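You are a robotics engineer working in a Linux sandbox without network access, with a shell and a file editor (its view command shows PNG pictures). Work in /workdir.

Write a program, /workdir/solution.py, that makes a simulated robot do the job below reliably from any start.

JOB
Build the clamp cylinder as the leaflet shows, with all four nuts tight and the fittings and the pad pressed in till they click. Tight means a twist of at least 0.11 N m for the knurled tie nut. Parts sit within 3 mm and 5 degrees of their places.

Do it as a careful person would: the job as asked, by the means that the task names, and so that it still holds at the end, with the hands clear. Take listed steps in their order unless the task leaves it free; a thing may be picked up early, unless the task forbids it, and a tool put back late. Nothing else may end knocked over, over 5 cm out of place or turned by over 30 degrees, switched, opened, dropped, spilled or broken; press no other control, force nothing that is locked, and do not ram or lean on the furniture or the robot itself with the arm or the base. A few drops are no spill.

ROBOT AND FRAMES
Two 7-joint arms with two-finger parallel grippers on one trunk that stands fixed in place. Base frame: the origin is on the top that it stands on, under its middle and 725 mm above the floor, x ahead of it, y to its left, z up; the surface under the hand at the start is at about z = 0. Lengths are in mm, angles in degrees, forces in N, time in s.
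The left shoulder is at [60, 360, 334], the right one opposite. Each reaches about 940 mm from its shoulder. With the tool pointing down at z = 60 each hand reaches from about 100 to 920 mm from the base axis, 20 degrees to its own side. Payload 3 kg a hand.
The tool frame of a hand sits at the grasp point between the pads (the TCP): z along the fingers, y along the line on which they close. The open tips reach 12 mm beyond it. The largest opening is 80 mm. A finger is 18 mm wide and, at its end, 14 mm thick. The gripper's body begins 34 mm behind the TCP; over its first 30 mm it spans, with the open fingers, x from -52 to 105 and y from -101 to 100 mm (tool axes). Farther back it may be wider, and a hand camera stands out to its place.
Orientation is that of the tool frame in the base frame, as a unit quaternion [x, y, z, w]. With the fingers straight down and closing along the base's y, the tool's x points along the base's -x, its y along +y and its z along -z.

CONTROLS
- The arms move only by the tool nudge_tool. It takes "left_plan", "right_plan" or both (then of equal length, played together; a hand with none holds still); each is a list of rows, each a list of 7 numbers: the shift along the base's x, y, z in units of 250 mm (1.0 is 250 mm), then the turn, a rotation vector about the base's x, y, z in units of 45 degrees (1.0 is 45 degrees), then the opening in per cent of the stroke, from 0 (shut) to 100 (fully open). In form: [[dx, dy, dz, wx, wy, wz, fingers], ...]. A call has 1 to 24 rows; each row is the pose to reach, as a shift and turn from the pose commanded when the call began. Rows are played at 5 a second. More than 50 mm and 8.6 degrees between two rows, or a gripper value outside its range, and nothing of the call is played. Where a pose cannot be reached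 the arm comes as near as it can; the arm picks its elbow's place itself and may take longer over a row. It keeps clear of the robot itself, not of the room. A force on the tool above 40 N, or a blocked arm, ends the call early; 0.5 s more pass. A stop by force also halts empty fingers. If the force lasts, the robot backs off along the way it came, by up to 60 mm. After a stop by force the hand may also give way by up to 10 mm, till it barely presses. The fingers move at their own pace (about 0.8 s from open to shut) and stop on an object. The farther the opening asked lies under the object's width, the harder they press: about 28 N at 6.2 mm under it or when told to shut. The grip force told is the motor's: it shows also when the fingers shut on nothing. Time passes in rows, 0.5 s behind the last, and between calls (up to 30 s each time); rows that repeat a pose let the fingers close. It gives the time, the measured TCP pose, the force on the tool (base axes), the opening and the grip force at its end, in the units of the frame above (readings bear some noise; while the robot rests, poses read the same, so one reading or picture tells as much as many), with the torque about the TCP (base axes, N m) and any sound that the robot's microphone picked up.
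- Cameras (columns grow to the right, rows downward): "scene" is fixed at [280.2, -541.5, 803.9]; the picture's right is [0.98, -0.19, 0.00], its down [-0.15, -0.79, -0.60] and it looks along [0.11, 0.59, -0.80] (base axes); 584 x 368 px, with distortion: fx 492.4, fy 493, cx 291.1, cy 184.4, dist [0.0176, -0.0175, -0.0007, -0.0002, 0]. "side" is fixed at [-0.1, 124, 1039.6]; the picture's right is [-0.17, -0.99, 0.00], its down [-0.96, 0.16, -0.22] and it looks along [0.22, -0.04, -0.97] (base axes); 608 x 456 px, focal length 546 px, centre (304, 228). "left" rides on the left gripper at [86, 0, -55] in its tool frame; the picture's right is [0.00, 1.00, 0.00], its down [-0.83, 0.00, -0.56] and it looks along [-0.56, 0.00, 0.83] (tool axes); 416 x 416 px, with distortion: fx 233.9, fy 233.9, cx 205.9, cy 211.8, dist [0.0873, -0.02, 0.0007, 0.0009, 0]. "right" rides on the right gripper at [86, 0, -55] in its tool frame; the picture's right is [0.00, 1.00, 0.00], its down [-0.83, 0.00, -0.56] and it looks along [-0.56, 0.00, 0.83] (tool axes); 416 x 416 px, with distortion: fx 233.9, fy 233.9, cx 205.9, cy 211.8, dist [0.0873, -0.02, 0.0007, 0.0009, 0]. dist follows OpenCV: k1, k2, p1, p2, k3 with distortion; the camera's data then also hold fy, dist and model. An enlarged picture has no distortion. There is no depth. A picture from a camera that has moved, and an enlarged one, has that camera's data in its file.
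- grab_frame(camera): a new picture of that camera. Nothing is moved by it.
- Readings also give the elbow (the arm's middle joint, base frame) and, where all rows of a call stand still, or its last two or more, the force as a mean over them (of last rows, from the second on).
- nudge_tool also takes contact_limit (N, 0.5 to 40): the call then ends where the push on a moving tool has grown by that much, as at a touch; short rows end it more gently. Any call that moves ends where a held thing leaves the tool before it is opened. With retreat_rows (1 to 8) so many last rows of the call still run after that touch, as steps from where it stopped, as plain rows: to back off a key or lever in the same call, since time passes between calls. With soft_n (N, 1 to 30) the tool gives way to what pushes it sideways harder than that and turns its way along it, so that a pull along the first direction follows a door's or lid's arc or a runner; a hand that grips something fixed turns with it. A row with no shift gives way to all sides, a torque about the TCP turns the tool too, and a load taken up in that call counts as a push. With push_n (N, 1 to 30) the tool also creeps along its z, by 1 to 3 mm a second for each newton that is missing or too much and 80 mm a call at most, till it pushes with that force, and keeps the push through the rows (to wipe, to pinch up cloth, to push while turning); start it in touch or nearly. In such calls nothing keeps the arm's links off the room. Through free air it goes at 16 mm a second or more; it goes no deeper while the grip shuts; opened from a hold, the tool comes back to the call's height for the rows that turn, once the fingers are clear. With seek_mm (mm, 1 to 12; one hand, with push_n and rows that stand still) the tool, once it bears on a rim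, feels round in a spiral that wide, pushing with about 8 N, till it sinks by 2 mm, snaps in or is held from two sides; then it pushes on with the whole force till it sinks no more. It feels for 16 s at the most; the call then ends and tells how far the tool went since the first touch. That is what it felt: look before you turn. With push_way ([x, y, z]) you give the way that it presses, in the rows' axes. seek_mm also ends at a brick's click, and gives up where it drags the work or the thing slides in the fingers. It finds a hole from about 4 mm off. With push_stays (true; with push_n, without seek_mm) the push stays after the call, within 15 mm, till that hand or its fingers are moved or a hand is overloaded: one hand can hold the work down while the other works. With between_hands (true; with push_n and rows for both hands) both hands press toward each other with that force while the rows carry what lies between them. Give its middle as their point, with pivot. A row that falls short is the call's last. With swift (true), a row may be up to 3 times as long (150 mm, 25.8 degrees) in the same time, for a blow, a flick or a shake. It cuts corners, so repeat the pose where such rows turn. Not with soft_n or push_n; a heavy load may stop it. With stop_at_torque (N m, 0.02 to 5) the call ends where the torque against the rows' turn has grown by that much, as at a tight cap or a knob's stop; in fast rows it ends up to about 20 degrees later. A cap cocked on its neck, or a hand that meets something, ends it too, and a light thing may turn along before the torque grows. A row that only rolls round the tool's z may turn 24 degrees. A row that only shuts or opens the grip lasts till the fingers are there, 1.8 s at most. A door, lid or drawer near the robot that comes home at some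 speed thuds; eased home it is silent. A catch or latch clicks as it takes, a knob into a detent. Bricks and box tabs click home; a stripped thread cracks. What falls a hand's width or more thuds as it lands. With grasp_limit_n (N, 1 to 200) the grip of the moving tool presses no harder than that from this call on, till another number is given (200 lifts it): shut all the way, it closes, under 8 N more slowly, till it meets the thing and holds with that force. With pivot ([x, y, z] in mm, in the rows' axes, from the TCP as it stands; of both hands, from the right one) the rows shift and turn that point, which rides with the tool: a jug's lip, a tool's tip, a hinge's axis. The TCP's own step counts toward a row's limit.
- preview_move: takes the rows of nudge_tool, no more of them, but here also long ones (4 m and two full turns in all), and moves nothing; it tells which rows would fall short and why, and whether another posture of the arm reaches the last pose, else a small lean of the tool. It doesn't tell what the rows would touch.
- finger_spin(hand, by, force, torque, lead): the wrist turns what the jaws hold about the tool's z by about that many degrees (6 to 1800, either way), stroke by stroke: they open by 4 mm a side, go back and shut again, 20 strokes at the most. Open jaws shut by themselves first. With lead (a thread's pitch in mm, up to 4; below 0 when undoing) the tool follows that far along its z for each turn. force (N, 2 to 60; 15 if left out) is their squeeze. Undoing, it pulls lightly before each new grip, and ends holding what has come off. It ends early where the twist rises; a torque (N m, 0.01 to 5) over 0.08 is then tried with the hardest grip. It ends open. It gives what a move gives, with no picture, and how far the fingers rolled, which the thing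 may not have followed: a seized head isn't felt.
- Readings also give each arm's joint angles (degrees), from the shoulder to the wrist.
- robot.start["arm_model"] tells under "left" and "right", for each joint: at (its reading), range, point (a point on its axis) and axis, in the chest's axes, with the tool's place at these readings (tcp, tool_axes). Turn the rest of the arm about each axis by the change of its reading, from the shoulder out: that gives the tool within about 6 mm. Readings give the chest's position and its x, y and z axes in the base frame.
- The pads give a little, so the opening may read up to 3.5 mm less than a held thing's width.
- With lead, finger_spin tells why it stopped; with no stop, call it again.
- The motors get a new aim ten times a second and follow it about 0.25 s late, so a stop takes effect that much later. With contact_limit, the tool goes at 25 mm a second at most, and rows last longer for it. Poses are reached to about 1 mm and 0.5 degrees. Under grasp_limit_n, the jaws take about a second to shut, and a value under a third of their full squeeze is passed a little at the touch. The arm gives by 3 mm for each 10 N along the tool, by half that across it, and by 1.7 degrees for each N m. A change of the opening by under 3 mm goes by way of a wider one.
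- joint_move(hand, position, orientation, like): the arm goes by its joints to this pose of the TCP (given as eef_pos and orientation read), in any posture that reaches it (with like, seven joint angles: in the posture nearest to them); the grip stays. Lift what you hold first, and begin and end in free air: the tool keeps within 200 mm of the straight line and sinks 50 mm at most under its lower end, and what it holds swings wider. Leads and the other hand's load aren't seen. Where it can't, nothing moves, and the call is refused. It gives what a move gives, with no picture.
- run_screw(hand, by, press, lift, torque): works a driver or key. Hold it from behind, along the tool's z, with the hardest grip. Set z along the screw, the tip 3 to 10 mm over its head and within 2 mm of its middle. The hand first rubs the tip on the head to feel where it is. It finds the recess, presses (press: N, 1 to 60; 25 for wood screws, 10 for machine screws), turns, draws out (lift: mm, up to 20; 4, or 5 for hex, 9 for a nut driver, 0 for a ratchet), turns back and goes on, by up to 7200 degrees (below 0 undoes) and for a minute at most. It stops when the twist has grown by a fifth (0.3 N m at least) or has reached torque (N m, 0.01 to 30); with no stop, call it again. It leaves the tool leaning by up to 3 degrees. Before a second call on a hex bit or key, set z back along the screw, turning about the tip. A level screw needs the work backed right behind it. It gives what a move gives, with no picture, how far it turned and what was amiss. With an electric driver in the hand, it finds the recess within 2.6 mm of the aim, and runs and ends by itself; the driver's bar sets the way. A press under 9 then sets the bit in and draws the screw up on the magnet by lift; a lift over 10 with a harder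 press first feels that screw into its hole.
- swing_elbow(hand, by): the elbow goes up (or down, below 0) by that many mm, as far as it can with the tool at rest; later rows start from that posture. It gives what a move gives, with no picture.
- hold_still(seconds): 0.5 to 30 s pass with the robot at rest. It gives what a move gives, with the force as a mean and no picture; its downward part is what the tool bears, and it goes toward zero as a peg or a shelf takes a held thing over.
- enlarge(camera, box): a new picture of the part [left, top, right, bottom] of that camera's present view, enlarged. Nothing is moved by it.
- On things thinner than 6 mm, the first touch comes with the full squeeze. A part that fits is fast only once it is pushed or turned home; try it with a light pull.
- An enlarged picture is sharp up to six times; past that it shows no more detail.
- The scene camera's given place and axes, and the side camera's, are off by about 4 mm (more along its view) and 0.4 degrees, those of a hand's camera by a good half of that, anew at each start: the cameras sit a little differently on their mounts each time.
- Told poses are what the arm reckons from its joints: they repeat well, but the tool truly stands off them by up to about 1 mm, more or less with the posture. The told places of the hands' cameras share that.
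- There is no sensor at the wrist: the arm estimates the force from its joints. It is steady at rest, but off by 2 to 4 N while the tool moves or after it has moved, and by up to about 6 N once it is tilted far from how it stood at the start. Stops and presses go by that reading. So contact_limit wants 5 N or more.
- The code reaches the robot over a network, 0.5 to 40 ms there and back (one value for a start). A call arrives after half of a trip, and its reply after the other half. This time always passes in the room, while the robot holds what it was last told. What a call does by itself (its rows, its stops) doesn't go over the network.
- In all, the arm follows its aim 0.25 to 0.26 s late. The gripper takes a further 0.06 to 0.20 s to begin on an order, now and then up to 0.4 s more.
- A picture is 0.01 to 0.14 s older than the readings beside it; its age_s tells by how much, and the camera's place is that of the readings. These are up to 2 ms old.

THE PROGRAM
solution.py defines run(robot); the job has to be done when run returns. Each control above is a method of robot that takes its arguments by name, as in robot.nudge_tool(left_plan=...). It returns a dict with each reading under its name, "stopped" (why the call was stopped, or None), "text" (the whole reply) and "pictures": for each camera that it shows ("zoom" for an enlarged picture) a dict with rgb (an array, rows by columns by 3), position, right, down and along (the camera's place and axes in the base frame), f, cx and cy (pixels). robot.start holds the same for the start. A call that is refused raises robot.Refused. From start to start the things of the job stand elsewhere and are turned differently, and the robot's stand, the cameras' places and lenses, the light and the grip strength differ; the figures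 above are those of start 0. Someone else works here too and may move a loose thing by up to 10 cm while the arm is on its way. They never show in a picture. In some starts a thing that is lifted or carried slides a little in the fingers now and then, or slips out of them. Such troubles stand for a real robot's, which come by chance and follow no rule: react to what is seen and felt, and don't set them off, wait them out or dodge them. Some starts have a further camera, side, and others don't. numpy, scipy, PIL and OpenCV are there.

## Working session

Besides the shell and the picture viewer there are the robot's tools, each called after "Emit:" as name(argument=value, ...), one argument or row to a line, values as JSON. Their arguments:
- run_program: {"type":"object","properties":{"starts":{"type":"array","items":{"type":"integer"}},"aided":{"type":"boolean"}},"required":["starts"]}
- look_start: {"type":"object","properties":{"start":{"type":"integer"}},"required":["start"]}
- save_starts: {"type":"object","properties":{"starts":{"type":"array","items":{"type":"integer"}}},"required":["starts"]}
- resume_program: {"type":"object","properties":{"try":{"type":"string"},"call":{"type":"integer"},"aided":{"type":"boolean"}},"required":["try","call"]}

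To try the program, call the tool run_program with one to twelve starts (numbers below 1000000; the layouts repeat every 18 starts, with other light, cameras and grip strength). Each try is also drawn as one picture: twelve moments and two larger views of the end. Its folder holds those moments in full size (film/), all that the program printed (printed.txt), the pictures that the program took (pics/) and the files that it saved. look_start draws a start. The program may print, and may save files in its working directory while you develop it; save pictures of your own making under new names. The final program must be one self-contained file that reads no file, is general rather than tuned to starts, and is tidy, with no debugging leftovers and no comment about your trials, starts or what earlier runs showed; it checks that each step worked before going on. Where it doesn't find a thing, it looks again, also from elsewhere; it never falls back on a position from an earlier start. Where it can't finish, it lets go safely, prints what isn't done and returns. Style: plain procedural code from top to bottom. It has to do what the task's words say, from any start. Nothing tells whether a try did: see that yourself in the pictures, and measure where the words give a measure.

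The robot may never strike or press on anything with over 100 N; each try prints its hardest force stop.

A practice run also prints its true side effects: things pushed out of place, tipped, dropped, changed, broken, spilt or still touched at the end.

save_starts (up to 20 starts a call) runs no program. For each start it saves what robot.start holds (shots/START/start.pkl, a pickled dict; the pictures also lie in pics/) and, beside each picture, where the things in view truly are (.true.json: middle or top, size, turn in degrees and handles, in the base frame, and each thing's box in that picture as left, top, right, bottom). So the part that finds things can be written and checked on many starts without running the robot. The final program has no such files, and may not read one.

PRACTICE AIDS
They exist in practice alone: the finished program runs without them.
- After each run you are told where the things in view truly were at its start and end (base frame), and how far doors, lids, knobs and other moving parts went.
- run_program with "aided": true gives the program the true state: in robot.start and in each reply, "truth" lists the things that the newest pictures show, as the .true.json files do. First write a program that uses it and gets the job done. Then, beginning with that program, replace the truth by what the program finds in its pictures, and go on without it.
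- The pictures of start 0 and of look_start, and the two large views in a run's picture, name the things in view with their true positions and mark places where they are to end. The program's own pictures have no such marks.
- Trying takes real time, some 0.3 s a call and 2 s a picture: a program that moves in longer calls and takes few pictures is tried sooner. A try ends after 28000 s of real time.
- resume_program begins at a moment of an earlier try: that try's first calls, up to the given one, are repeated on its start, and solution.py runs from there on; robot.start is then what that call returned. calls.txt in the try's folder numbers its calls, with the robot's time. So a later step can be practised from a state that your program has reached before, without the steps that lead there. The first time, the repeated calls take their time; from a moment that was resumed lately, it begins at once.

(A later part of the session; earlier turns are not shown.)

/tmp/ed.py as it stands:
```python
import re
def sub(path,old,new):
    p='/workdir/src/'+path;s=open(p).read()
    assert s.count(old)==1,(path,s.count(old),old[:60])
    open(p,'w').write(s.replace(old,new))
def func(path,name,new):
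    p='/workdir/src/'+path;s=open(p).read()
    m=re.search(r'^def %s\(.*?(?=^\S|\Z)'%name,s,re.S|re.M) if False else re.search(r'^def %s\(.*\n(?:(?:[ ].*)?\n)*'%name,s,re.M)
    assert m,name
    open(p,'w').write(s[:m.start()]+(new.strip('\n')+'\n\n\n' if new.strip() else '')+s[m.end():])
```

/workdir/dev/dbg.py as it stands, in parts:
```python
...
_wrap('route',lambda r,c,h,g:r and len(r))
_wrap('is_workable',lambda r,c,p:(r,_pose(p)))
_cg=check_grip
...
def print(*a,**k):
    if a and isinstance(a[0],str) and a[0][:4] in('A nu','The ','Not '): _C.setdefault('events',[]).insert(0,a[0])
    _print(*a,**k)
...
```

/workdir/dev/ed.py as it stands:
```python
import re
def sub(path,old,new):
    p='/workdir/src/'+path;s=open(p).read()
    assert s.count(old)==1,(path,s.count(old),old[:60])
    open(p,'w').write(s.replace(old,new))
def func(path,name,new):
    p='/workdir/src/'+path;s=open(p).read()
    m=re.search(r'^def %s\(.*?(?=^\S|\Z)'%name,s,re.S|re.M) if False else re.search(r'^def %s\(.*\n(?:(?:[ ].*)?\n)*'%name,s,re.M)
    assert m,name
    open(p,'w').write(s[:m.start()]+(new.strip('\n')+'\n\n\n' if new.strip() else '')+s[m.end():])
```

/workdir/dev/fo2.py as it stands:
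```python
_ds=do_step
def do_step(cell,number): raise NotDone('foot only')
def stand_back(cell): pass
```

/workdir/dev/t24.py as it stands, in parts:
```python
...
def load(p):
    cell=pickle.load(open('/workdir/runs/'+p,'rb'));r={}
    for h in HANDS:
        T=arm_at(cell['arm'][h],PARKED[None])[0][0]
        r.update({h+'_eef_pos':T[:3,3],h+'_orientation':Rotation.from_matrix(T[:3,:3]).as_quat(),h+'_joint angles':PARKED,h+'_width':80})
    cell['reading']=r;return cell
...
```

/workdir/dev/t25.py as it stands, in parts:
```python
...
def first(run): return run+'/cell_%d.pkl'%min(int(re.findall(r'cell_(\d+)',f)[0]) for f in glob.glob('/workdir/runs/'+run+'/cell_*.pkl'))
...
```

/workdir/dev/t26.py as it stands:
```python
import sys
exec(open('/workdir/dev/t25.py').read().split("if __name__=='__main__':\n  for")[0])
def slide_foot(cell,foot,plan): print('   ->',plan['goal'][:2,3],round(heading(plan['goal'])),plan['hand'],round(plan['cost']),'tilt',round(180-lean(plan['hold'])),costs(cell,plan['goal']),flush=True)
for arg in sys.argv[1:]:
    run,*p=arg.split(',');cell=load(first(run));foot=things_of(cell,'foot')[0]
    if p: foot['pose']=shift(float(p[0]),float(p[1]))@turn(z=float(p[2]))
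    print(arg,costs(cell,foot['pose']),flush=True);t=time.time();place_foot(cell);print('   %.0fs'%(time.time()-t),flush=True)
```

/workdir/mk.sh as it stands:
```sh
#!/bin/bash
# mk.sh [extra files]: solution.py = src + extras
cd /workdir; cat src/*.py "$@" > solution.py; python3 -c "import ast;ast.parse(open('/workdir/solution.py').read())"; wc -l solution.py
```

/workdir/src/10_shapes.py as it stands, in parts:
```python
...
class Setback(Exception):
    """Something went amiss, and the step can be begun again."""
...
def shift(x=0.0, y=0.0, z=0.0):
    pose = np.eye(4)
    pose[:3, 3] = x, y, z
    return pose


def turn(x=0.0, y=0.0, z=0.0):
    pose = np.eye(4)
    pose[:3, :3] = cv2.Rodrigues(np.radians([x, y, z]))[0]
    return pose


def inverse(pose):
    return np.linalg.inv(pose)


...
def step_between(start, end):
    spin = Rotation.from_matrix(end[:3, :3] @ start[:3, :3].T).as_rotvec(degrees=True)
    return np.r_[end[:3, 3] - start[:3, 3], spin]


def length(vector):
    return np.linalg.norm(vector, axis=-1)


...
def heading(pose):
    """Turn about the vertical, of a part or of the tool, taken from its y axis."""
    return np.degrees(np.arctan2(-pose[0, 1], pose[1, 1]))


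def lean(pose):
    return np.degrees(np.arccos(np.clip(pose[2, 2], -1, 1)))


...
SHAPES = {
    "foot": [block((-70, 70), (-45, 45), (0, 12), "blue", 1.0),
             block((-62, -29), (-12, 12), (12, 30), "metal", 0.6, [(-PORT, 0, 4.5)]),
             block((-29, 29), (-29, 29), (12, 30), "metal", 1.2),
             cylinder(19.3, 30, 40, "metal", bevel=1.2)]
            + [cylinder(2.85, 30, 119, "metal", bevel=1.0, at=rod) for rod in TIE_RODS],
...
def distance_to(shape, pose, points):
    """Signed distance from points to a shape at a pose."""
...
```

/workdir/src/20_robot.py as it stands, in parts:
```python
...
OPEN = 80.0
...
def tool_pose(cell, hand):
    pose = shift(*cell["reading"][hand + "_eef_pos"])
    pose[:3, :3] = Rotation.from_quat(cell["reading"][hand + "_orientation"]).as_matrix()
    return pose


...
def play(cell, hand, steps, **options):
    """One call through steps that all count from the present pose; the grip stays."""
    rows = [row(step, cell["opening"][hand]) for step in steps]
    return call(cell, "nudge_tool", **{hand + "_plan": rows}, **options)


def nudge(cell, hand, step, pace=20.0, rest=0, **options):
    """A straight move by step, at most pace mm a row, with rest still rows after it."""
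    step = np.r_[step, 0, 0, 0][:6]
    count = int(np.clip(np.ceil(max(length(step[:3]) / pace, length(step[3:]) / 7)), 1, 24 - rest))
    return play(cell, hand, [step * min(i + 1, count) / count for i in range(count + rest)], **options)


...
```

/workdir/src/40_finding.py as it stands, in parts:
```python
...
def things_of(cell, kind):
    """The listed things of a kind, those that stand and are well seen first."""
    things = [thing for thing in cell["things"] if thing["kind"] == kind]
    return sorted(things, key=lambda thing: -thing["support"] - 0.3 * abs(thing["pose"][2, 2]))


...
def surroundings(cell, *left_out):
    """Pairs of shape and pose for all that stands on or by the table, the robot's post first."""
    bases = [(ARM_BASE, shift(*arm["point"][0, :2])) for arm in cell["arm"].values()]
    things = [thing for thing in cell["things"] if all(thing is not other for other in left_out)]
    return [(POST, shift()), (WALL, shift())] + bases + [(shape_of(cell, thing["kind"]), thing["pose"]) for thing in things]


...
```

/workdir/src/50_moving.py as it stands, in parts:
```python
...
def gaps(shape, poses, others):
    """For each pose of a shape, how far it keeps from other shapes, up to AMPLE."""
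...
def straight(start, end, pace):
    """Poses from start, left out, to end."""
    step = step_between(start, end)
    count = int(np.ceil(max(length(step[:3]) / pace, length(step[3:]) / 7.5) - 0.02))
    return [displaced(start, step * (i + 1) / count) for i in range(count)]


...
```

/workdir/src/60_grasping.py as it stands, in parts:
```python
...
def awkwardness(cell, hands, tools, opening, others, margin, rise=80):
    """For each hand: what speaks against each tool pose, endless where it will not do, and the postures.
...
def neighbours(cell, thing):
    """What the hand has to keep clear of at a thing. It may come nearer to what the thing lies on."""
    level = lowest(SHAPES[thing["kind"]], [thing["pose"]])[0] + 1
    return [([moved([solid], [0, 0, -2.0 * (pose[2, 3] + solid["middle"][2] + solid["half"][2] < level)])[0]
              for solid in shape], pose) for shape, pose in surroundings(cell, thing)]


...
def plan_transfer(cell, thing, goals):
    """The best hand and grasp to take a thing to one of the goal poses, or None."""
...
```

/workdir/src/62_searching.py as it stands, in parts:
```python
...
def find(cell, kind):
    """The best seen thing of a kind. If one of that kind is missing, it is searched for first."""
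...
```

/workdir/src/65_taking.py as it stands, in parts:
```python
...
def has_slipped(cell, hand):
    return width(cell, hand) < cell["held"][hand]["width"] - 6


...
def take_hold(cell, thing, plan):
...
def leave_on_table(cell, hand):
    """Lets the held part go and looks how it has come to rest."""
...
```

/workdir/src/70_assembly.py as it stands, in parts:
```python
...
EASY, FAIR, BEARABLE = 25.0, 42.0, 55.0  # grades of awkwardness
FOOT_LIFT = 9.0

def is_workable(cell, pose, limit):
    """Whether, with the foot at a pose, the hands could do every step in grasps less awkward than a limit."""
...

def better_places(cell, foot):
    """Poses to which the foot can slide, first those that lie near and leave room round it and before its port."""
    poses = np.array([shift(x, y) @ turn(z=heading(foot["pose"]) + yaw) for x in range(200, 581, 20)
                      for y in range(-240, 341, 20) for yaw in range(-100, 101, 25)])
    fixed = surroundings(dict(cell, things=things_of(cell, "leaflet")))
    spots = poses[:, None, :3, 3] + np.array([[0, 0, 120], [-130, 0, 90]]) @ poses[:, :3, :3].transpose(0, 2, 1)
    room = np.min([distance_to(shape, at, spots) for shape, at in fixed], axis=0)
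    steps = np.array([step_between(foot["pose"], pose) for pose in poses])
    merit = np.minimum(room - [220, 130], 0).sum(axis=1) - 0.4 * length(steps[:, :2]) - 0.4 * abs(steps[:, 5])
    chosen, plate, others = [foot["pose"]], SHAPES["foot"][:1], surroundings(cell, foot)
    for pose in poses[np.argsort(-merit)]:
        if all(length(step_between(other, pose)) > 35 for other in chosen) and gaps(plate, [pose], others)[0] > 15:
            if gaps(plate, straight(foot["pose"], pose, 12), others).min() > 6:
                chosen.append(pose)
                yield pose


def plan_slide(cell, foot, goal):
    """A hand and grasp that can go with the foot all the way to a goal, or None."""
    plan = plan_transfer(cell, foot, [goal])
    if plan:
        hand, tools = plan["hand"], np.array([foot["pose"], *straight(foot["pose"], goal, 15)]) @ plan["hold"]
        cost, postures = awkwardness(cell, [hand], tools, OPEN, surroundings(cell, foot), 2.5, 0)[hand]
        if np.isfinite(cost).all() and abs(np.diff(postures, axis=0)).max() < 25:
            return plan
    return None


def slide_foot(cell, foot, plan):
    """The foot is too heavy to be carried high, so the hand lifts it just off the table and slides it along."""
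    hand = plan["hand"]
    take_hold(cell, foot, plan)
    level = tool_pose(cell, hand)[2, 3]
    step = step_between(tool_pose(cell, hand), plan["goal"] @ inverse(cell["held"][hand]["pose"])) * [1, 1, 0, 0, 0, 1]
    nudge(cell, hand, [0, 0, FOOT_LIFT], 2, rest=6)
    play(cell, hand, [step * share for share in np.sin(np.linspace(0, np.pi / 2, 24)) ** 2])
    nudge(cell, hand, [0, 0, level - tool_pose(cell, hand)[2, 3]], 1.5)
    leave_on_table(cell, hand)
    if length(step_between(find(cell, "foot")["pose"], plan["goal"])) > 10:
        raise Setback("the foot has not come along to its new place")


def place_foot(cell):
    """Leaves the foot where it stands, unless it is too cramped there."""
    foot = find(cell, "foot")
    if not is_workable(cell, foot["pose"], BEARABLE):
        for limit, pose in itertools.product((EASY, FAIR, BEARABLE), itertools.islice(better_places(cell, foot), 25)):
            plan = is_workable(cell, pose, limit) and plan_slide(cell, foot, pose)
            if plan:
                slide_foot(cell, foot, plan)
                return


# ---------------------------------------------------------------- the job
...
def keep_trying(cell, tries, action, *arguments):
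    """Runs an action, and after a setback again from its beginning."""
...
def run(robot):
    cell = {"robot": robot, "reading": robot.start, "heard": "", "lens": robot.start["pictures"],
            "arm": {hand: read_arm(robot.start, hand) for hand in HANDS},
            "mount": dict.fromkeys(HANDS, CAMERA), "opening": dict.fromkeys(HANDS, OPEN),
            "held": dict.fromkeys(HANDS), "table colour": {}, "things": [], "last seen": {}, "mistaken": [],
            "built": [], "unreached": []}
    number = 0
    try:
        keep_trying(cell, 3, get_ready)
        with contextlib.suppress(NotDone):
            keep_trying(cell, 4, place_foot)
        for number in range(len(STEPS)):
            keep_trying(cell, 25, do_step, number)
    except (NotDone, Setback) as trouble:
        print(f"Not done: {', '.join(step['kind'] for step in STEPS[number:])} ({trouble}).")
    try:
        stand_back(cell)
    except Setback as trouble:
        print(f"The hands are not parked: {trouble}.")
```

```bash
cd /workdir; cat > /tmp/e.py <<'E'
exec(open('/workdir/dev/ed.py').read())
sub('70_assembly.py','''def better_places(cell, foot):
    """Poses to which the foot can slide, first those that lie near and leave room round it and before its port."""''','''def through(start, stops):
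    """Poses from start through each of the stops."""
    return [start] + [pose for pair in zip([start] + stops, stops) for pose in straight(*pair, 12)]


def ways_for_foot(cell, foot):
    """Stops along which the foot can slide, first to places that lie near and leave room round it and before its port."""''')
sub('70_assembly.py','''    for pose in poses[np.argsort(-merit)]:
        if all(length(step_between(other, pose)) > 35 for other in chosen) and gaps(plate, [pose], others)[0] > 15:
            if gaps(plate, straight(foot["pose"], pose, 12), others).min() > 6:
                chosen.append(pose)
                yield pose
''','''    margin = min(6, gaps(plate, chosen, others)[0] - 1)
    for pose in poses[np.argsort(-merit)]:
        if all(length(step_between(other, pose)) > 35 for other in chosen) and gaps(plate, [pose], others)[0] > 15:
            unturned = shift(*(pose - foot["pose"])[:3, 3]) @ foot["pose"]
            for stops in ([pose], [unturned, pose]):
                if gaps(plate, through(foot["pose"], stops), others).min() > margin:
                    chosen.append(pose)
                    yield stops
                    break
''')
func('70_assembly.py','plan_slide','''
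def plan_slide(cell, foot, stops):
    """A hand and grasp that can go with the foot all the way through the stops, or None."""
    plan = plan_transfer(cell, foot, stops[-1:])
    if plan:
        hand, tools = plan["hand"], np.array(through(foot["pose"], stops)) @ plan["hold"]
        cost, postures = awkwardness(cell, [hand], tools, OPEN, surroundings(cell, foot), 2.5, 0)[hand]
        if np.isfinite(cost).all() and abs(np.diff(postures, axis=0)).max() < 25:
            return dict(plan, stops=stops)
    return None
''')
func('70_assembly.py','slide_foot','''
def slide_foot(cell, foot, plan):
    """The foot is too heavy to be carried high, so the hand lifts it just off the table and slides it along."""
    hand = plan["hand"]
    take_hold(cell, foot, plan)
    level = tool_pose(cell, hand)[2, 3]
    nudge(cell, hand, [0, 0, FOOT_LIFT], 2, rest=6)
    for stop in plan["stops"]:
        step = step_between(tool_pose(cell, hand), stop @ inverse(cell["held"][hand]["pose"])) * [1, 1, 0, 0, 0, 1]
        eased = [step * share for share in np.sin(np.linspace(0, np.pi / 2, 24)) ** 2]
        if has_slipped(cell, hand) or play(cell, hand, eased)["stopped"]:
            break
    nudge(cell, hand, [0, 0, level - tool_pose(cell, hand)[2, 3]], 1.5)
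    leave_on_table(cell, hand)
    if length(step_between(find(cell, "foot")["pose"], plan["goal"])) > 10:
        raise Setback("the foot has not come along to its new place")
''')
func('70_assembly.py','place_foot','''
def place_foot(cell):
    """Leaves the foot where it stands, unless it is too cramped there."""
    foot = find(cell, "foot")
    if not is_workable(cell, foot["pose"], BEARABLE):
        for limit, stops in itertools.product((EASY, FAIR, BEARABLE), itertools.islice(ways_for_foot(cell, foot), 25)):
            plan = is_workable(cell, stops[-1], limit) and plan_slide(cell, foot, stops)
            if plan:
                slide_foot(cell, foot, plan)
                return
''')
sub('70_assembly.py','keep_trying(cell, 4, place_foot)','keep_trying(cell, 8, place_foot)')
E
python3 /tmp/e.py; ./mk.sh
sed -i "s/plan\['hand'\],round/len(plan['stops']),plan['hand'],round/" dev/t26.py
(timeout 150 python3 dev/t26.py 040_start130 041_start133 040_start140 041_start138,200,-100,20 > /tmp/a.txt 2>&1 &  timeout 150 python3 dev/t26.py 041_start138 041_start138,202,-105,13  041_start138,190,-110,40  041_start138,205,-108,10  > /tmp/b.txt 2>&1; wait); cat /tmp/a.txt /tmp/b.txt
```

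```text
2052 solution.py
040_start130 {'@red ': 999, 'turn': 999}
   -> [360. 340.] -52 1 right 17 tilt 0 {}
   20s
041_start133 {'@red ': 999, 'turn': 36}
   -> [ 280. -140.] -4 1 left 19 tilt 24 {'@red ': 24}
   15s
040_start140 {'@red ': 999, 'buff4': 999}
   -> [420. 280.] -22 1 right 13 tilt 0 {}
   48s
041_start138,200,-100,20 {'@red ': 999, 'turn': 21}
   -> [ 320. -200.] -5 1 left 15 tilt 0 {}
   19s
041_start138 {'@red ': 999, 'turn': 38}
   -> [200. -80.] 85 1 left 23 tilt 12 {'turn': 22}
   23s
041_start138,202,-105,13 {'@red ': 999}
   11s
041_start138,190,-110,40 {'@red ': 999, 'turn': 26}
   -> [200. -80.] 90 1 left 18 tilt 12 {'turn': 21}
   23s
041_start138,205,-108,10 {'@red ': 999}
   -> [200. -80.] 85 2 left 17 tilt 12 {'turn': 22}
   23s
```

```bash
cd /workdir; cat > /tmp/e.py <<'E'
exec(open('/workdir/dev/ed.py').read())
sub('70_assembly.py','margin = min(6, gaps(plate, chosen, others)[0] - 1)','margin = np.clip(gaps(plate, chosen, others)[0] - 1, 1, 6)')
sub('70_assembly.py','if gaps(plate, through(foot["pose"], stops), others).min() > margin:','if gaps(plate, through(foot["pose"], stops)[1:], others).min() > margin:')
E
python3 /tmp/e.py; ./mk.sh
cat >> dev/t26.py <<'E'
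    print('   gap',gaps(SHAPES['foot'][:1],[foot['pose']],surroundings(cell,foot)),[(len(s),s[-1][:2,3].tolist(),round(heading(s[-1]))) for s in itertools.islice(ways_for_foot(cell,foot),6)])
E
(timeout 150 python3 dev/t26.py 041_start138,200,-100,20 > /tmp/a.txt 2>&1 &  timeout 150 python3 dev/t26.py  041_start138,202,-105,13   > /tmp/b.txt 2>&1; wait); cat /tmp/a.txt /tmp/b.txt
```

```text
2052 solution.py
041_start138,200,-100,20 {'@red ': 999, 'turn': 21}
   11s
   gap [-7.2] []
041_start138,202,-105,13 {'@red ': 999}
   11s
   gap [-4.3] []
```

```bash
cd /workdir; cat > /tmp/e.py <<'E'
exec(open('/workdir/dev/ed.py').read())
sub('70_assembly.py','    margin = np.clip(gaps(plate, chosen, others)[0] - 1, 1, 6)\n','')
sub('70_assembly.py','''                if gaps(plate, through(foot["pose"], stops)[1:], others).min() > margin:''','''                free = gaps(plate, through(foot["pose"], stops), others)
                if (free > np.minimum(free[0] - 1 + np.arange(len(free)), 6)).all():''')
E
python3 /tmp/e.py; ./mk.sh
(timeout 150 python3 dev/t26.py 041_start138 > /tmp/a.txt 2>&1 &  timeout 150 python3 dev/t26.py  041_start138,202,-105,13   > /tmp/b.txt 2>&1; wait); cat /tmp/a.txt /tmp/b.txt
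sed -i "s/_wrap('is_workable',lambda r,c,p:(r,_pose(p)))/_wrap('is_workable',lambda r,c,p,l:(r,l,_pose(p)))/" dev/dbg.py; ./mk.sh dev/dbg.py dev/fo2.py
```

```text
2052 solution.py
041_start138 {'@red ': 999, 'turn': 38}
   -> [200. -80.] 85 1 left 23 tilt 12 {'turn': 22}
   22s
   gap [27.6] [(1, [200.0, -80.0], 85), (1, [200.0, -80.0], -90)]
041_start138,202,-105,13 {'@red ': 999}
   10s
   gap [-4.3] []
2139 solution.py
```

Emit:
run_program(
  starts=[156,158,148,151],
)

```text
start 156: the program ran to its end; ended at 113 s after 64 calls; force stops 1, the hardest at 40 N; side effects: none; picture: runs/050_start156/film.png
truly, at the start (base frame, mm): cylinder foot middle [151.0, -84.0, 60.0], turned 10.0 degrees; barrel gasket middle [363.0, 211.0, 14.0], turned -107.0 degrees; cylinder barrel middle [509.0, 77.0, 30.0], turned -27.0 degrees; piston middle [279.0, 156.0, 50.0], turned -27.0 degrees; buffer ring middle [179.0, 236.0, 5.0], turned 52.0 degrees; cylinder head middle [320.0, -96.0, 10.0], turned -6.0 degrees; rod bush middle [479.0, -220.0, 11.0], turned -54.0 degrees; knurled tie nut middle [441.0, 138.0, 7.0], turned 16.0 degrees; knurled tie nut middle [227.0, -192.0, 7.0], turned 169.0 degrees; knurled tie nut middle [497.0, -7.0, 7.0], turned 151.0 degrees; knurled tie nut middle [533.0, -156.0, 7.0], turned -41.0 degrees; red air fitting middle [223.0, 31.0, 16.0], turned 29.0 degrees; blue air fitting middle [396.0, 59.0, 16.0], turned -17.0 degrees; pressure pad middle [262.0, 336.0, 9.0], turned -139.0 degrees; cylinder leaflet middle [579.0, 350.0, 133.0], turned -88.0 degrees; fitting block middle [445.0, -100.0, 10.0], turned -90.0 degrees
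truly, at the end (base frame, mm): cylinder foot middle [187.0, -104.0, 60.0], turned 31.0 degrees; barrel gasket middle [363.0, 211.0, 14.0], turned -107.0 degrees; cylinder barrel middle [509.0, 77.0, 30.0], turned -27.0 degrees; piston middle [279.0, 156.0, 50.0], turned -27.0 degrees; buffer ring middle [179.0, 236.0, 5.0], turned 52.0 degrees; cylinder head middle [321.0, -96.0, 10.0], turned -2.0 degrees; rod bush middle [479.0, -220.0, 11.0], turned -54.0 degrees; knurled tie nut middle [441.0, 138.0, 7.0], turned 16.0 degrees; knurled tie nut middle [227.0, -192.0, 7.0], turned 169.0 degrees; knurled tie nut middle [497.0, -7.0, 7.0], turned 151.0 degrees; knurled tie nut middle [533.0, -156.0, 7.0], turned -41.0 degrees; red air fitting middle [223.0, 31.0, 16.0], turned 29.0 degrees; blue air fitting middle [396.0, 59.0, 16.0], turned -17.0 degrees; pressure pad middle [262.0, 336.0, 9.0], turned -139.0 degrees; fitting block middle [445.0, -100.0, 10.0], turned -90.0 degrees; gasket rest middle [363.0, 211.0, 6.0], turned -107.0 degrees
 N (the readings are from after the
 107.3    #59 l nudge 8  [186.3, -77.7, 121.3] F [-5.7, 13.0, 12.2] w 5.2 25.6 [ 62   8  10 145  22  28  71]  
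 109.5    #60 l nudge 1  [186.4, -78.0, 121.4] F [-1.6, 0.8, -0.9] w 76.6 0.0 [ 62   8  10 145  22  28  71]  
 111.2    #61 l nudge 6  [186.7, -79.0, 185.7] F [0.1, 1.1, -1.6] w 76.6 0.1 [ 61  -1  10 144  19  38  75]  
 111.2   recognise v42 ['foot'] [0] -> ('foot', 0.72, '[ 186.3 -103.2    0. ] h31 l0') (1.5s)
 111.2 !! Setback in slide_foot: the foot has not come along to its new place
 111.2 place_foot ========== foot call 64 real 244
 111.2   is_workable (False, 55.0, '[ 186.3 -103.2    0. ] h31 l0') (1.1s)
Not done: gasket, barrel, piston, buffer ring, head, bush, nut, nut, nut, nut, red fitting, blue fitting, pad (foot only).
                                                                                                                                                                                                                                                                                                                                                                                                                                                                                                                                                                                                                                                                                                                                                                                                                                                                                                                                                                                                                                                                                                                                                                                                                                                                                                                                                                                                                                                                                                                                                            
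END t=111 real=256 built=0 ['Not done: gasket, barrel, piston, buffer ring, head, bush, nut, nut, nut, nut, red fitting, blue fitting, pad (foot only).', '111 foot: the foot has not come along to its new place']

start 158: the program ran to its end; ended at 98 s after 49 calls; force stops 0; side effects: none; picture: runs/050_start158/film.png
truly, at the start (base frame, mm): cylinder foot middle [312.0, 285.0, 60.0], turned 3.0 degrees; barrel gasket middle [303.0, 394.0, 14.0], turned -121.0 degrees; cylinder barrel middle [380.0, 556.0, 30.0], turned -177.0 degrees; piston middle [318.0, 170.0, 50.0], turned 76.0 degrees; buffer ring middle [167.0, 315.0, 5.0], turned -43.0 degrees; cylinder head middle [99.0, 121.0, 10.0], turned 140.0 degrees; rod bush middle [459.0, 180.0, 11.0], turned 16.0 degrees; knurled tie nut middle [281.0, 85.0, 7.0], turned 76.0 degrees; knurled tie nut middle [490.0, -92.0, 7.0], turned 163.0 degrees; knurled tie nut middle [294.0, -85.0, 7.0], turned 80.0 degrees; knurled tie nut middle [290.0, 16.0, 7.0], turned -168.0 degrees; red air fitting middle [102.0, 199.0, 16.0], turned -162.0 degrees; blue air fitting middle [173.0, 234.0, 16.0], turned 129.0 degrees; pressure pad middle [400.0, 414.0, 9.0], turned -32.0 degrees; gasket rest middle [303.0, 394.0, 6.0], turned -121.0 degrees; fitting block middle [445.0, 50.0, 10.0], turned -90.0 degrees
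truly, at the end (base frame, mm): cylinder foot middle [420.0, 282.0, 60.0], turned 28.0 degrees; barrel gasket middle [303.0, 394.0, 14.0], turned -121.0 degrees; cylinder barrel middle [380.0, 556.0, 30.0], turned -177.0 degrees; piston middle [318.0, 170.0, 50.0], turned 76.0 degrees; buffer ring middle [167.0, 315.0, 5.0], turned -43.0 degrees; cylinder head middle [99.0, 121.0, 10.0], turned 140.0 degrees; rod bush middle [459.0, 180.0, 11.0], turned 16.0 degrees; knurled tie nut middle [281.0, 85.0, 7.0], turned 76.0 degrees; knurled tie nut middle [490.0, -92.0, 7.0], turned 163.0 degrees; knurled tie nut middle [294.0, -85.0, 7.0], turned 80.0 degrees; knurled tie nut middle [290.0, 16.0, 7.0], turned -168.0 degrees; red air fitting middle [102.0, 199.0, 16.0], turned -162.0 degrees; blue air fitting middle [173.0, 234.0, 16.0], turned 129.0 degrees; pressure pad middle [400.0, 414.0, 9.0], turned -32.0 degrees; gasket rest middle [303.0, 394.0, 6.0], turned -121.0 degrees; cylinder leaflet middle [623.0, 393.0, 133.0], turned -89.0 degrees
3] w 64.6 34.6 [ 53  42  18  92 -16  48  29]  
  83.4   forget foot (0.0s)
  86.1    #42 r nudge 11  [311.0, 284.6, 118.1] F [-0.7, -0.6, -13.1] w 64.6 34.8 [ 53  41  18  92 -15  49  29]  
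  91.4    #43 r nudge 24  [420.0, 281.2, 122.8] F [-0.8, 0.0, -13.1] w 64.6 35.2 [ 45  49  20  77 -19  56  -3]  
  93.3    #44 r nudge 7  [420.5, 281.7, 114.4] F [0.1, 1.4, -10.8] w 64.6 35.4 [ 45  50  20  77 -19  55  -3]  
  94.4    #45 r nudge 1  [420.7, 281.8, 113.8] F [-0.3, -0.5, 1.0] w 76.8 0.1 [ 45  50  20  77 -19  55  -3]  
  96.1    #46 r nudge 6  [420.2, 281.4, 183.3] F [-0.3, 0.2, 0.2] w 76.8 0.1 [ 44  44  22  77 -17  61  -4]  
  96.1   recognise v32 ['foot'] [0] -> ('foot', 0.71, '[419.9 281.5   0. ] h28 l0') (1.9s)
Not done: gasket, barrel, piston, buffer ring, head, bush, nut, nut, nut, nut, red fitting, blue fitting, pad (foot only).
                                                                                                                                                                                                                                                                                                                                                                                                                                                                                                                                                                                                                                                                                                                                                                                                                                                                                                                                                                                                                                                                                                                                                                                                                                                                                                                                                                                                                                                                                                                                                            
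END t=96 real=253 built=0 ['Not done: gasket, barrel, piston, buffer ring, head, bush, nut, nut, nut, nut, red fitting, blue fitting, pad (foot only).']

start 148: the program ran to its end; ended at 98 s after 55 calls; force stops 0; side effects: none; picture: runs/050_start148/film.png
truly, at the start (base frame, mm): cylinder foot middle [309.0, 385.0, 60.0], turned -27.0 degrees; barrel gasket middle [209.0, 171.0, 14.0], turned -100.0 degrees; cylinder barrel middle [315.0, 144.0, 30.0], turned 160.0 degrees; piston middle [256.0, -66.0, 50.0], turned -91.0 degrees; buffer ring middle [99.0, 240.0, 5.0], turned -178.0 degrees; cylinder head middle [333.0, -298.0, 10.0], turned -137.0 degrees; rod bush middle [521.0, -169.0, 11.0], turned -157.0 degrees; knurled tie nut middle [501.0, -117.0, 7.0], turned 62.0 degrees; knurled tie nut middle [342.0, -23.0, 7.0], turned 134.0 degrees; knurled tie nut middle [241.0, -254.0, 7.0], turned 13.0 degrees; knurled tie nut middle [270.0, -219.0, 7.0], turned -66.0 degrees; red air fitting middle [97.0, -29.0, 16.0], turned 149.0 degrees; blue air fitting middle [446.0, 61.0, 16.0], turned -14.0 degrees; pressure pad middle [166.0, 8.0, 9.0], turned -54.0 degrees; cylinder leaflet middle [573.0, 287.0, 133.0], turned -92.0 degrees; fitting block middle [395.0, -150.0, 10.0], turned -90.0 degrees
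truly, at the end (base frame, mm): cylinder foot middle [362.0, 340.0, 60.0], turned -52.0 degrees; barrel gasket middle [209.0, 171.0, 14.0], turned -100.0 degrees; cylinder barrel middle [315.0, 144.0, 30.0], turned 160.0 degrees; piston middle [256.0, -66.0, 50.0], turned -91.0 degrees; buffer ring middle [99.0, 240.0, 5.0], turned -178.0 degrees; cylinder head middle [333.0, -298.0, 10.0], turned -137.0 degrees; rod bush middle [521.0, -169.0, 11.0], turned -157.0 degrees; knurled tie nut middle [501.0, -117.0, 7.0], turned 62.0 degrees; knurled tie nut middle [342.0, -23.0, 7.0], turned 134.0 degrees; knurled tie nut middle [241.0, -254.0, 7.0], turned 13.0 degrees; knurled tie nut middle [270.0, -219.0, 7.0], turned -66.0 degrees; red air fitting middle [97.0, -29.0, 16.0], turned 149.0 degrees; blue air fitting middle [446.0, 61.0, 16.0], turned -14.0 degrees; pressure pad middle [166.0, 8.0, 9.0], turned -54.0 degrees; cylinder leaflet middle [573.0, 287.0, 133.0], turned -92.0 degrees; gasket rest middle [209.0, 171.0, 6.0], turned -100.0 degrees
3  64  59]  
  82.6   forget foot (0.0s)
  85.4    #47 r nudge 11  [307.5, 384.9, 117.1] F [-1.6, 0.6, -14.8] w 64.9 40.2 [ 64  61  14  55 -13  64  59]  
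  90.7    #48 r nudge 24  [359.9, 339.9, 121.8] F [-2.3, 0.2, -15.3] w 64.9 39.4 [60 53  9 68 -9 59 78]  
  92.4    #49 r nudge 6  [360.8, 340.2, 112.8] F [-2.5, 0.6, -13.3] w 64.9 39.8 [60 54  9 67 -9 58 78]  
  93.8    #50 r nudge 1  [360.8, 340.2, 112.9] F [-3.4, 0.6, -0.4] w 76.9 0.1 [60 54  9 67 -9 58 78]  
  95.5    #51 r nudge 6  [360.3, 339.9, 182.2] F [-1.2, 0.0, -1.3] w 76.9 0.0 [60 49 10 66 -8 64 78]  
  95.5   recognise v37 ['foot'] [0] -> ('foot', 0.7, '[361.1 339.8   0. ] h-52 l0') (1.8s)
  95.5   recognise v39 ['nut', 'pad'] [0, 12] -> None (2.3s)
Not done: gasket, barrel, piston, buffer ring, head, bush, nut, nut, nut, nut, red fitting, blue fitting, pad (foot only).
                                                                                                                                                                                                                                                                                                                                                                                                                                                                                                                                                                                                                                                                                                                                                                                                                                                                                                                                                                                                                                                                                                                                                                                                                                                                                                                                                                                                                                                                                                                                                            
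END t=96 real=235 built=0 ['Not done: gasket, barrel, piston, buffer ring, head, bush, nut, nut, nut, nut, red fitting, blue fitting, pad (foot only).']

start 151: the program ran to its end; ended at 132 s after 87 calls; force stops 0; side effects: none; picture: runs/050_start151/film.png
truly, at the start (base frame, mm): cylinder foot middle [172.0, -22.0, 60.0], turned -4.0 degrees; barrel gasket middle [243.0, 192.0, 14.0], turned -75.0 degrees; cylinder barrel middle [352.0, 224.0, 30.0], turned -142.0 degrees; piston middle [327.0, 5.0, 50.0], turned 62.0 degrees; buffer ring middle [304.0, 77.0, 5.0], turned -58.0 degrees; cylinder head middle [339.0, -267.0, 10.0], turned -102.0 degrees; rod bush middle [165.0, -216.0, 11.0], turned 76.0 degrees; knurled tie nut middle [210.0, 90.0, 7.0], turned -43.0 degrees; knurled tie nut middle [440.0, -36.0, 7.0], turned 35.0 degrees; knurled tie nut middle [479.0, -323.0, 7.0], turned 54.0 degrees; knurled tie nut middle [593.0, -189.0, 7.0], turned -50.0 degrees; red air fitting middle [387.0, -17.0, 16.0], turned 128.0 degrees; blue air fitting middle [341.0, 161.0, 16.0], turned -62.0 degrees; pressure pad middle [261.0, 290.0, 9.0], turned 47.0 degrees; cylinder leaflet middle [629.0, 250.0, 133.0], turned -90.0 degrees; fitting block middle [445.0, -150.0, 10.0], turned -90.0 degrees
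truly, at the end (base frame, mm): cylinder foot middle [282.0, -140.0, 60.0], turned -4.0 degrees; barrel gasket middle [243.0, 192.0, 14.0], turned -75.0 degrees; cylinder barrel middle [352.0, 224.0, 30.0], turned -142.0 degrees; piston middle [327.0, 5.0, 50.0], turned 62.0 degrees; buffer ring middle [304.0, 77.0, 5.0], turned -58.0 degrees; cylinder head middle [339.0, -267.0, 10.0], turned -102.0 degrees; rod bush middle [165.0, -216.0, 11.0], turned 76.0 degrees; knurled tie nut middle [210.0, 90.0, 7.0], turned -43.0 degrees; knurled tie nut middle [440.0, -36.0, 7.0], turned 35.0 degrees; knurled tie nut middle [479.0, -323.0, 7.0], turned 54.0 degrees; knurled tie nut middle [593.0, -189.0, 7.0], turned -50.0 degrees; red air fitting middle [387.0, -17.0, 16.0], turned 128.0 degrees; blue air fitting middle [341.0, 161.0, 16.0], turned -62.0 degrees; pressure pad middle [261.0, 290.0, 9.0], turned 47.0 degrees; fitting block middle [445.0, -150.0, 10.0], turned -90.0 degrees; gasket rest middle [243.0, 192.0, 6.0], turned -75.0 degrees
 32.5 [ 64   3   3 149  13  49  15]  
 117.7   forget foot (0.0s)
 120.4    #80 r nudge 11  [172.9, -22.2, 119.2] F [0.9, -0.1, -14.6] w 64.8 32.1 [ 64   3   3 149  13  49  15]  
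 125.8    #81 r nudge 24  [281.9, -138.7, 123.8] F [1.4, -2.1, -14.5] w 64.8 32.0 [ 51  -2  -7 155   1  50   2]  
 127.7    #82 r nudge 7  [282.6, -138.7, 114.9] F [2.0, -2.2, -15.4] w 64.8 32.1 [ 51   0  -7 155   1  49   1]  
 128.8    #83 r nudge 1  [282.5, -138.2, 114.6] F [1.4, -1.8, -0.6] w 76.9 0.2 [ 51   0  -7 155   1  49   1]  
 130.6    #84 r nudge 6  [281.9, -138.9, 184.6] F [1.9, -0.8, -0.2] w 76.9 0.0 [ 50 -12  -6 154   0  62   3]  
 130.6   recognise v68 ['foot'] [0] -> ('foot', 0.73, '[ 281.  -140.5    0. ] h-4 l0') (1.4s)
Not done: gasket, barrel, piston, buffer ring, head, bush, nut, nut, nut, nut, red fitting, blue fitting, pad (foot only).
                                                                                                                                                                                                                                                                                                                                                                                                                                                                                                                                                                                                                                                                                                                                                                                                                                                                                                                                                                                                                                                                                                                                                                                                                                                                                                                                                                                                                                                                                                                                                            
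END t=131 real=309 built=0 ['Not done: gasket, barrel, piston, buffer ring, head, bush, nut, nut, nut, nut, red fitting, blue fitting, pad (foot only).']
```

```bash
cd /workdir; sed -n '/=== foot/,$p' runs/050_start156/printed.txt | cut -c1-300 | grep -v "fit" | head -40; sed -n '/=== foot/,/=== gasket/p' runs/041_start138/printed.txt | cut -c1-200 | grep -v fit | tail -12; ls runs/050_start156/film
```

```text
  50.6 place_foot ========== foot call 44 real 147
  50.6   is_workable (False, 55.0, '[148.5 -85.8   0. ] h11 l0') (1.2s)
  50.6   is_workable (True, 25.0, '[200. -80.   0.] h86 l0') (6.3s)
  50.6   plan_transfer ('left', 24, 'tilt 12', '[148.5 -85.8   0. ] h11 l0') (3.9s)
  50.6   route 15 (0.0s)
  80.4    #45 r nudge 15  [429.6, -631.9, 300.2] F [1.5, -1.8, 0.1] w 79.9 0.1 [-12 -14 -23 138  -6  55 -16]  
  82.5    #46 r joint 0  [429.9, -631.5, 300.5] F [1.3, -0.5, -0.2] w 79.9 0.1 [ 36 -35 -66 135 -36  65   6]  
  85.2    #47 l joint 0  [429.1, 631.6, 300.0] F [-0.3, -0.5, 0.1] w 79.9 0.0 [-36 -13   0 138   0  55 -21]  
  85.2   route 19 (0.1s)
  89.9    #48 l nudge 19  [148.8, -85.5, 194.2] F [-0.3, 1.2, -1.5] w 77.0 0.2 [ -2   3  78 138   5  49  38]  
  92.7    #49 l joint 0  [149.6, -86.1, 193.6] F [0.0, -0.3, -2.1] w 77.0 0.0 [ 63   1  12 138  10  50  34]  
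  94.8    #53 l nudge 5  [150.5, -84.0, 139.3] F [-1.0, -0.6, -0.7] w 77.0 0.1 [ 63   7  12 139   8  42  34]  
  96.9    #55 l nudge 6 {'contact_limit': 8} [151.1, -83.4, 114.0] F [0.2, 0.1, 0.9] w 77.0 0.2 [ 63  11  12 140   8  37  34]  
  98.5    #56 l nudge 2  [150.9, -83.9, 114.2] F [-0.9, -2.9, 0.5] w 64.8 24.7 [ 63  11  12 140   8  38  34]  
  98.5   forget foot (0.0s)
 101.3    #57 l nudge 11  [150.9, -82.8, 119.3] F [-0.7, 0.7, -14.9] w 64.8 25.1 [ 63  10  13 140   9  38  34]  
 105.2    #58 l nudge 24  [188.5, -77.9, 125.0] F [5.3, 8.0, 0.8] w 5.5 25.2 [ 62   7   9 144  21  29  71]  row 18 (left hand): the force on the tool passed its limit at 40 N (the readings are from after the
 107.3    #59 l nudge 8  [186.3, -77.7, 121.3] F [-5.7, 13.0, 12.2] w 5.2 25.6 [ 62   8  10 145  22  28  71]  
 109.5    #60 l nudge 1  [186.4, -78.0, 121.4] F [-1.6, 0.8, -0.9] w 76.6 0.0 [ 62   8  10 145  22  28  71]  
 111.2    #61 l nudge 6  [186.7, -79.0, 185.7] F [0.1, 1.1, -1.6] w 76.6 0.1 [ 61  -1  10 144  19  38  75]  
 111.2   recognise v42 ['foot'] [0] -> ('foot', 0.72, '[ 186.3 -103.2    0. ] h31 l0') (1.5s)
 111.2 !! Setback in slide_foot: the foot has not come along to its new place
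 111.2 place_foot ========== foot call 64 real 244
 111.2   is_workable (False, 55.0, '[ 186.3 -103.2    0. ] h31 l0') (1.1s)
                                                                                                                                                                                                                                                                                                            
  83.9    #45 l joint 0  [150.3, -87.0, 193.6] F [0.4, 0.1, 0.2] w 76.9 0.1 [ 60   1  16 138  10  50  34]  
  85.9    #49 l nudge 5  [150.7, -84.8, 140.0] F [-0.9, 0.8, 1.7] w 76.9 0.1 [ 60   7  16 139   8  42  34]  
  88.0    #51 l nudge 6 {'contact_limit': 8} [150.5, -85.0, 113.8] F [0.2, 0.6, 0.8] w 76.9 0.1 [ 60  11  15 140   7  38  35]  
  89.6    #52 l nudge 2  [150.8, -84.5, 113.8] F [1.2, 5.7, 1.6] w 64.8 38.5 [ 60  11  15 140   7  38  35]  
  89.6   forget foot (0.0s)
  90.7    #53 l nudge 3  [150.0, -84.5, 114.0] F [-0.1, 1.5, -13.8] w 64.8 39.5 [ 60  11  16 140   7  38  35]  
  96.0    #54 l nudge 24  [200.5, -80.9, 114.0] F [-0.3, 1.0, -14.4] w 64.8 38.8 [ 60   9  11 146  24  21  89]  
  97.1    #55 l nudge 3  [200.4, -80.9, 113.9] F [-1.7, -0.5, -0.2] w 64.8 38.2 [ 60   9  11 146  25  21  89]  
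  98.0    #56 l nudge 1  [200.5, -80.9, 114.0] F [-0.3, 1.5, 0.3] w 76.9 0.1 [ 60   9  11 146  25  21  89]  
  99.7    #57 l nudge 6  [200.4, -80.3, 183.3] F [-0.5, 2.1, -0.2] w 76.9 0.0 [ 60  -1  10 146  21  32  93]  
  99.7   recognise v38 ['foot'] [0] -> ('foot', 0.75, '[199.1 -81.8   0. ] h86 l0') (2.2s)
  99.7 add_part ========== gasket call 60 real 364
00_0s.png
01_5s.png
02_18s.png
03_26s.png
04_31s.png
05_39s.png
06_53s.png
07_80s.png
08_90s.png
09_97s.png
10_111s.png
11_113s.png
```

View /workdir/runs/050_start156/film.png

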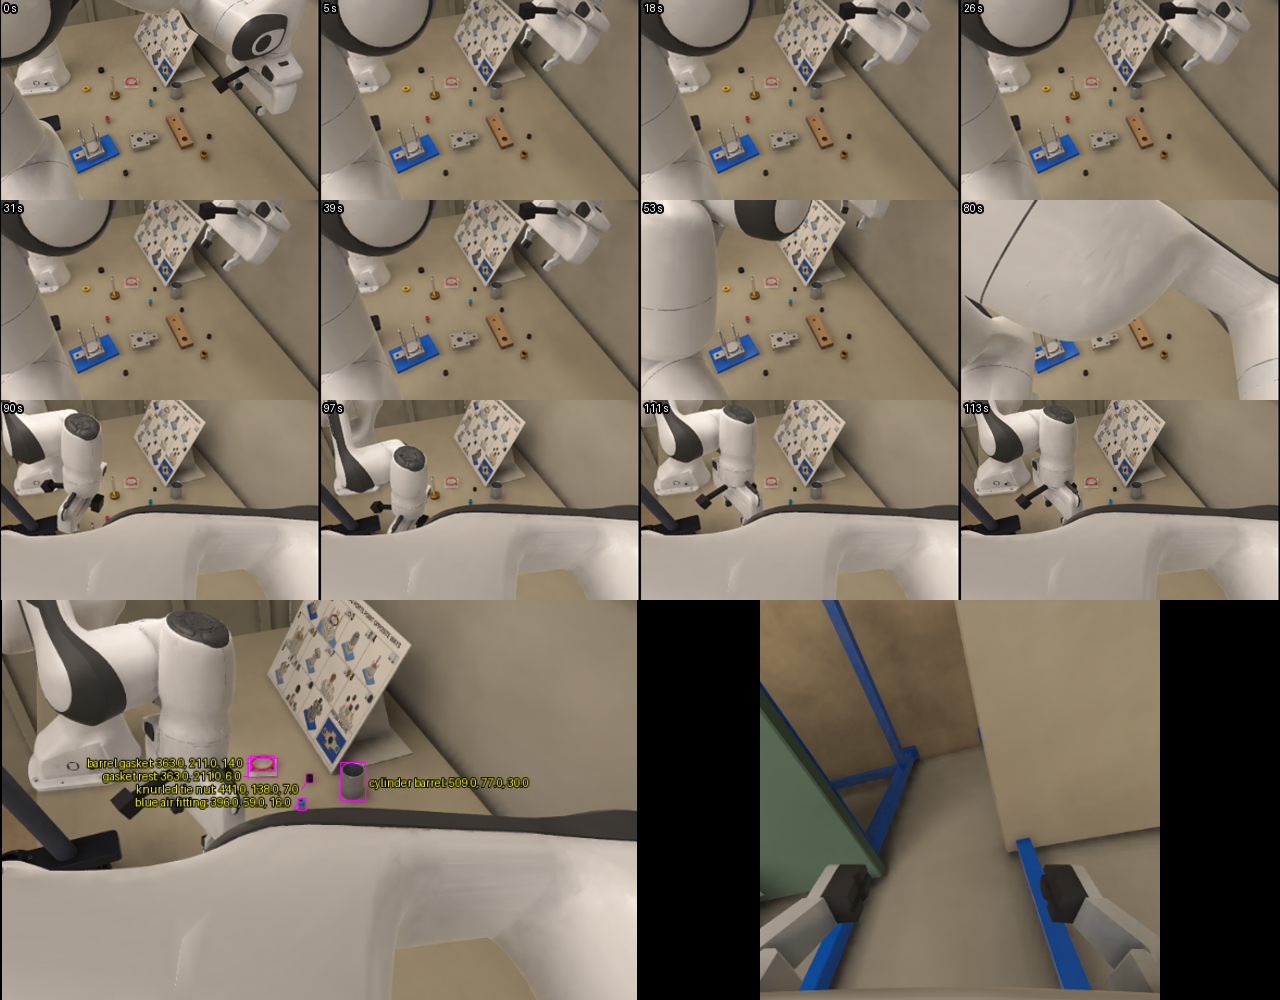

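```bash
cd /workdir; cat > /tmp/e.py <<'E'
exec(open('/workdir/dev/ed.py').read())
func('70_assembly.py','through','')
func('70_assembly.py','ways_for_foot','''
def better_places(cell, foot):
    """Poses for the foot, first those that lie near and leave room round it and before its port."""
    poses = np.array([shift(x, y) @ turn(z=heading(foot["pose"]) + yaw) for x in range(200, 581, 20)
                      for y in range(-240, 341, 20) for yaw in range(-100, 101, 25)])
    fixed = surroundings(dict(cell, things=things_of(cell, "leaflet")))
    spots = poses[:, None, :3, 3] + np.array([[0, 0, 120], [-130, 0, 90]]) @ poses[:, :3, :3].transpose(0, 2, 1)
    room = np.min([distance_to(shape, at, spots) for shape, at in fixed], axis=0)
    steps = np.array([step_between(foot["pose"], pose) for pose in poses])
    merit = np.minimum(room - [220, 130], 0).sum(axis=1) - 0.4 * length(steps[:, :2]) - 0.4 * abs(steps[:, 5])
    return poses[np.argsort(-merit)]


def ways_for_foot(cell, foot):
    """Lists of poses along which the foot can slide to better places: straight, or first away from its neighbours."""
    start, plate, others = foot["pose"], SHAPES["foot"][:1], surroundings(cell, foot)
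    aside = np.array([shift(x, y) @ start for x in range(-30, 31, 10) for y in range(-30, 31, 10)])
    clear = aside[np.argmax(gaps(plate, aside, others) - 0.1 * length((aside - start)[:, :2, 3]))]
    chosen = [start]
    for goal in better_places(cell, foot):
        if all(length(step_between(other, goal)) > 35 for other in chosen) and gaps(plate, [goal], others)[0] > 15:
            for way in (straight(start, goal, 12), straight(start, clear, 12) + straight(clear, goal, 12)):
                free = gaps(plate, [start] + way, others)
                if (free > np.minimum(free[0] - 1 + np.arange(len(free)), 6)).all():
                    chosen.append(goal)
                    yield way
                    break
''')
func('70_assembly.py','plan_slide','''
def plan_slide(cell, foot, way):
    """A hand and grasp that can go with the foot all along a way, or None."""
    plan = plan_transfer(cell, foot, way[-1:])
    if plan:
        hand, tools = plan["hand"], np.array([foot["pose"]] + way) @ plan["hold"]
        cost, postures = awkwardness(cell, [hand], tools, OPEN, surroundings(cell, foot), 2.5, 0)[hand]
        if np.isfinite(cost).all() and abs(np.diff(postures, axis=0)).max() < 25:
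            return plan
    return None
''')
func('70_assembly.py','slide_foot','''
def slide_foot(cell, foot, plan, way):
    """The foot is too heavy to be carried high, so the hand lifts it just off the table and slides it along."""
    hand = plan["hand"]
    take_hold(cell, foot, plan)
    level, hold = tool_pose(cell, hand)[2, 3], inverse(cell["held"][hand]["pose"])
    nudge(cell, hand, [0, 0, FOOT_LIFT], 2, rest=3)
    for pose in way:
        stopped = nudge(cell, hand, step_between(tool_pose(cell, hand), pose @ hold) * [1, 1, 0, 0, 0, 1], 3)["stopped"]
        if has_slipped(cell, hand):
            raise Setback("the foot has slipped out of the fingers")
        if stopped:
            break
    nudge(cell, hand, [0, 0, level - 1 - tool_pose(cell, hand)[2, 3]], 1.5)
    leave_on_table(cell, hand)
    if length(step_between(find(cell, "foot")["pose"], way[-1])) > 10:
        raise Setback("the foot has not come along to its new place")
''')
func('70_assembly.py','place_foot','''
def place_foot(cell):
    """Leaves the foot where it stands, unless it is too cramped there."""
    foot = find(cell, "foot")
    if not is_workable(cell, foot["pose"], BEARABLE):
        for limit, way in itertools.product((EASY, FAIR, BEARABLE), itertools.islice(ways_for_foot(cell, foot), 25)):
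            plan = is_workable(cell, way[-1], limit) and plan_slide(cell, foot, way)
            if plan:
                slide_foot(cell, foot, plan, way)
                return
''')
sub('70_assembly.py','FOOT_LIFT = 9.0','FOOT_LIFT = 7.0')
E
python3 /tmp/e.py; ./mk.sh
cat > dev/t26.py <<'E'
import sys
exec(open('/workdir/dev/t25.py').read().split("if __name__=='__main__':\n  for")[0])
def slide_foot(cell,foot,plan,way): print('   ->',[(*p[:2,3].round().tolist(),round(heading(p))) for p in way],plan['hand'],round(plan['cost']),'tilt',round(180-lean(plan['hold'])),flush=True)
for arg in sys.argv[1:]:
    run,*p=arg.split(',');cell=load(run if 'pkl' in run else first(run));foot=things_of(cell,'foot')[0]
    if p: foot['pose']=shift(float(p[0]),float(p[1]))@turn(z=float(p[2]))
    print(arg,gaps(SHAPES['foot'][:1],[foot['pose']],surroundings(cell,foot)),flush=True);t=time.time();place_foot(cell);print('   %.0fs'%(time.time()-t),flush=True)
E
(timeout 100 python3 dev/t26.py 050_start156/cell_64.pkl 050_start156/cell_44.pkl,165,-100,12 > /tmp/a.txt 2>&1 &  timeout 100 python3 dev/t26.py  041_start138,202,-105,13 050_start156/cell_44.pkl,160,-62,25  > /tmp/b.txt 2>&1; wait); cat /tmp/a.txt /tmp/b.txt
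```

```text
2055 solution.py
050_start156/cell_64.pkl [2.6]
   -> [(176.0, -103.0, 31), (166.0, -103.0, 31), (156.0, -103.0, 31), (161.0, -103.0, 38), (165.0, -103.0, 46), (169.0, -102.0, 53), (174.0, -102.0, 61), (178.0, -102.0, 68), (183.0, -101.0, 76), (187.0, -101.0, 83), (191.0, -101.0, 91), (196.0, -100.0, 98), (200.0, -100.0, 106)] left 21 tilt 12
   19s
050_start156/cell_44.pkl,165,-100,12 [28.7]
   -> [(168.0, -98.0, 20), (172.0, -96.0, 27), (176.0, -94.0, 34), (179.0, -92.0, 42), (182.0, -90.0, 50), (186.0, -88.0, 57), (190.0, -86.0, 65), (193.0, -84.0, 72), (196.0, -82.0, 80), (200.0, -80.0, 87)] left 22 tilt 24
   18s
041_start138,202,-105,13 [-4.3]
   -> [(192.0, -108.0, 13), (182.0, -112.0, 13), (172.0, -115.0, 13), (175.0, -112.0, 21), (178.0, -108.0, 28), (180.0, -104.0, 36), (183.0, -101.0, 43), (186.0, -98.0, 51), (189.0, -94.0, 58), (192.0, -90.0, 66), (194.0, -87.0, 73), (197.0, -84.0, 80), (200.0, -80.0, 88)] left 18 tilt 12
   18s
050_start156/cell_44.pkl,160,-62,25 [21.2]
   -> [(164.0, -66.0, 32), (168.0, -70.0, 40), (172.0, -73.0, 48), (176.0, -77.0, 55), (180.0, -81.0, 63), (184.0, -85.0, 70), (188.0, -89.0, 78), (192.0, -92.0, 85), (196.0, -96.0, 92), (200.0, -100.0, 100)] left 22 tilt 24
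   17s
```

```bash
cd /workdir; ./mk.sh dev/dbg.py dev/fo2.py
```

```text
2142 solution.py
```

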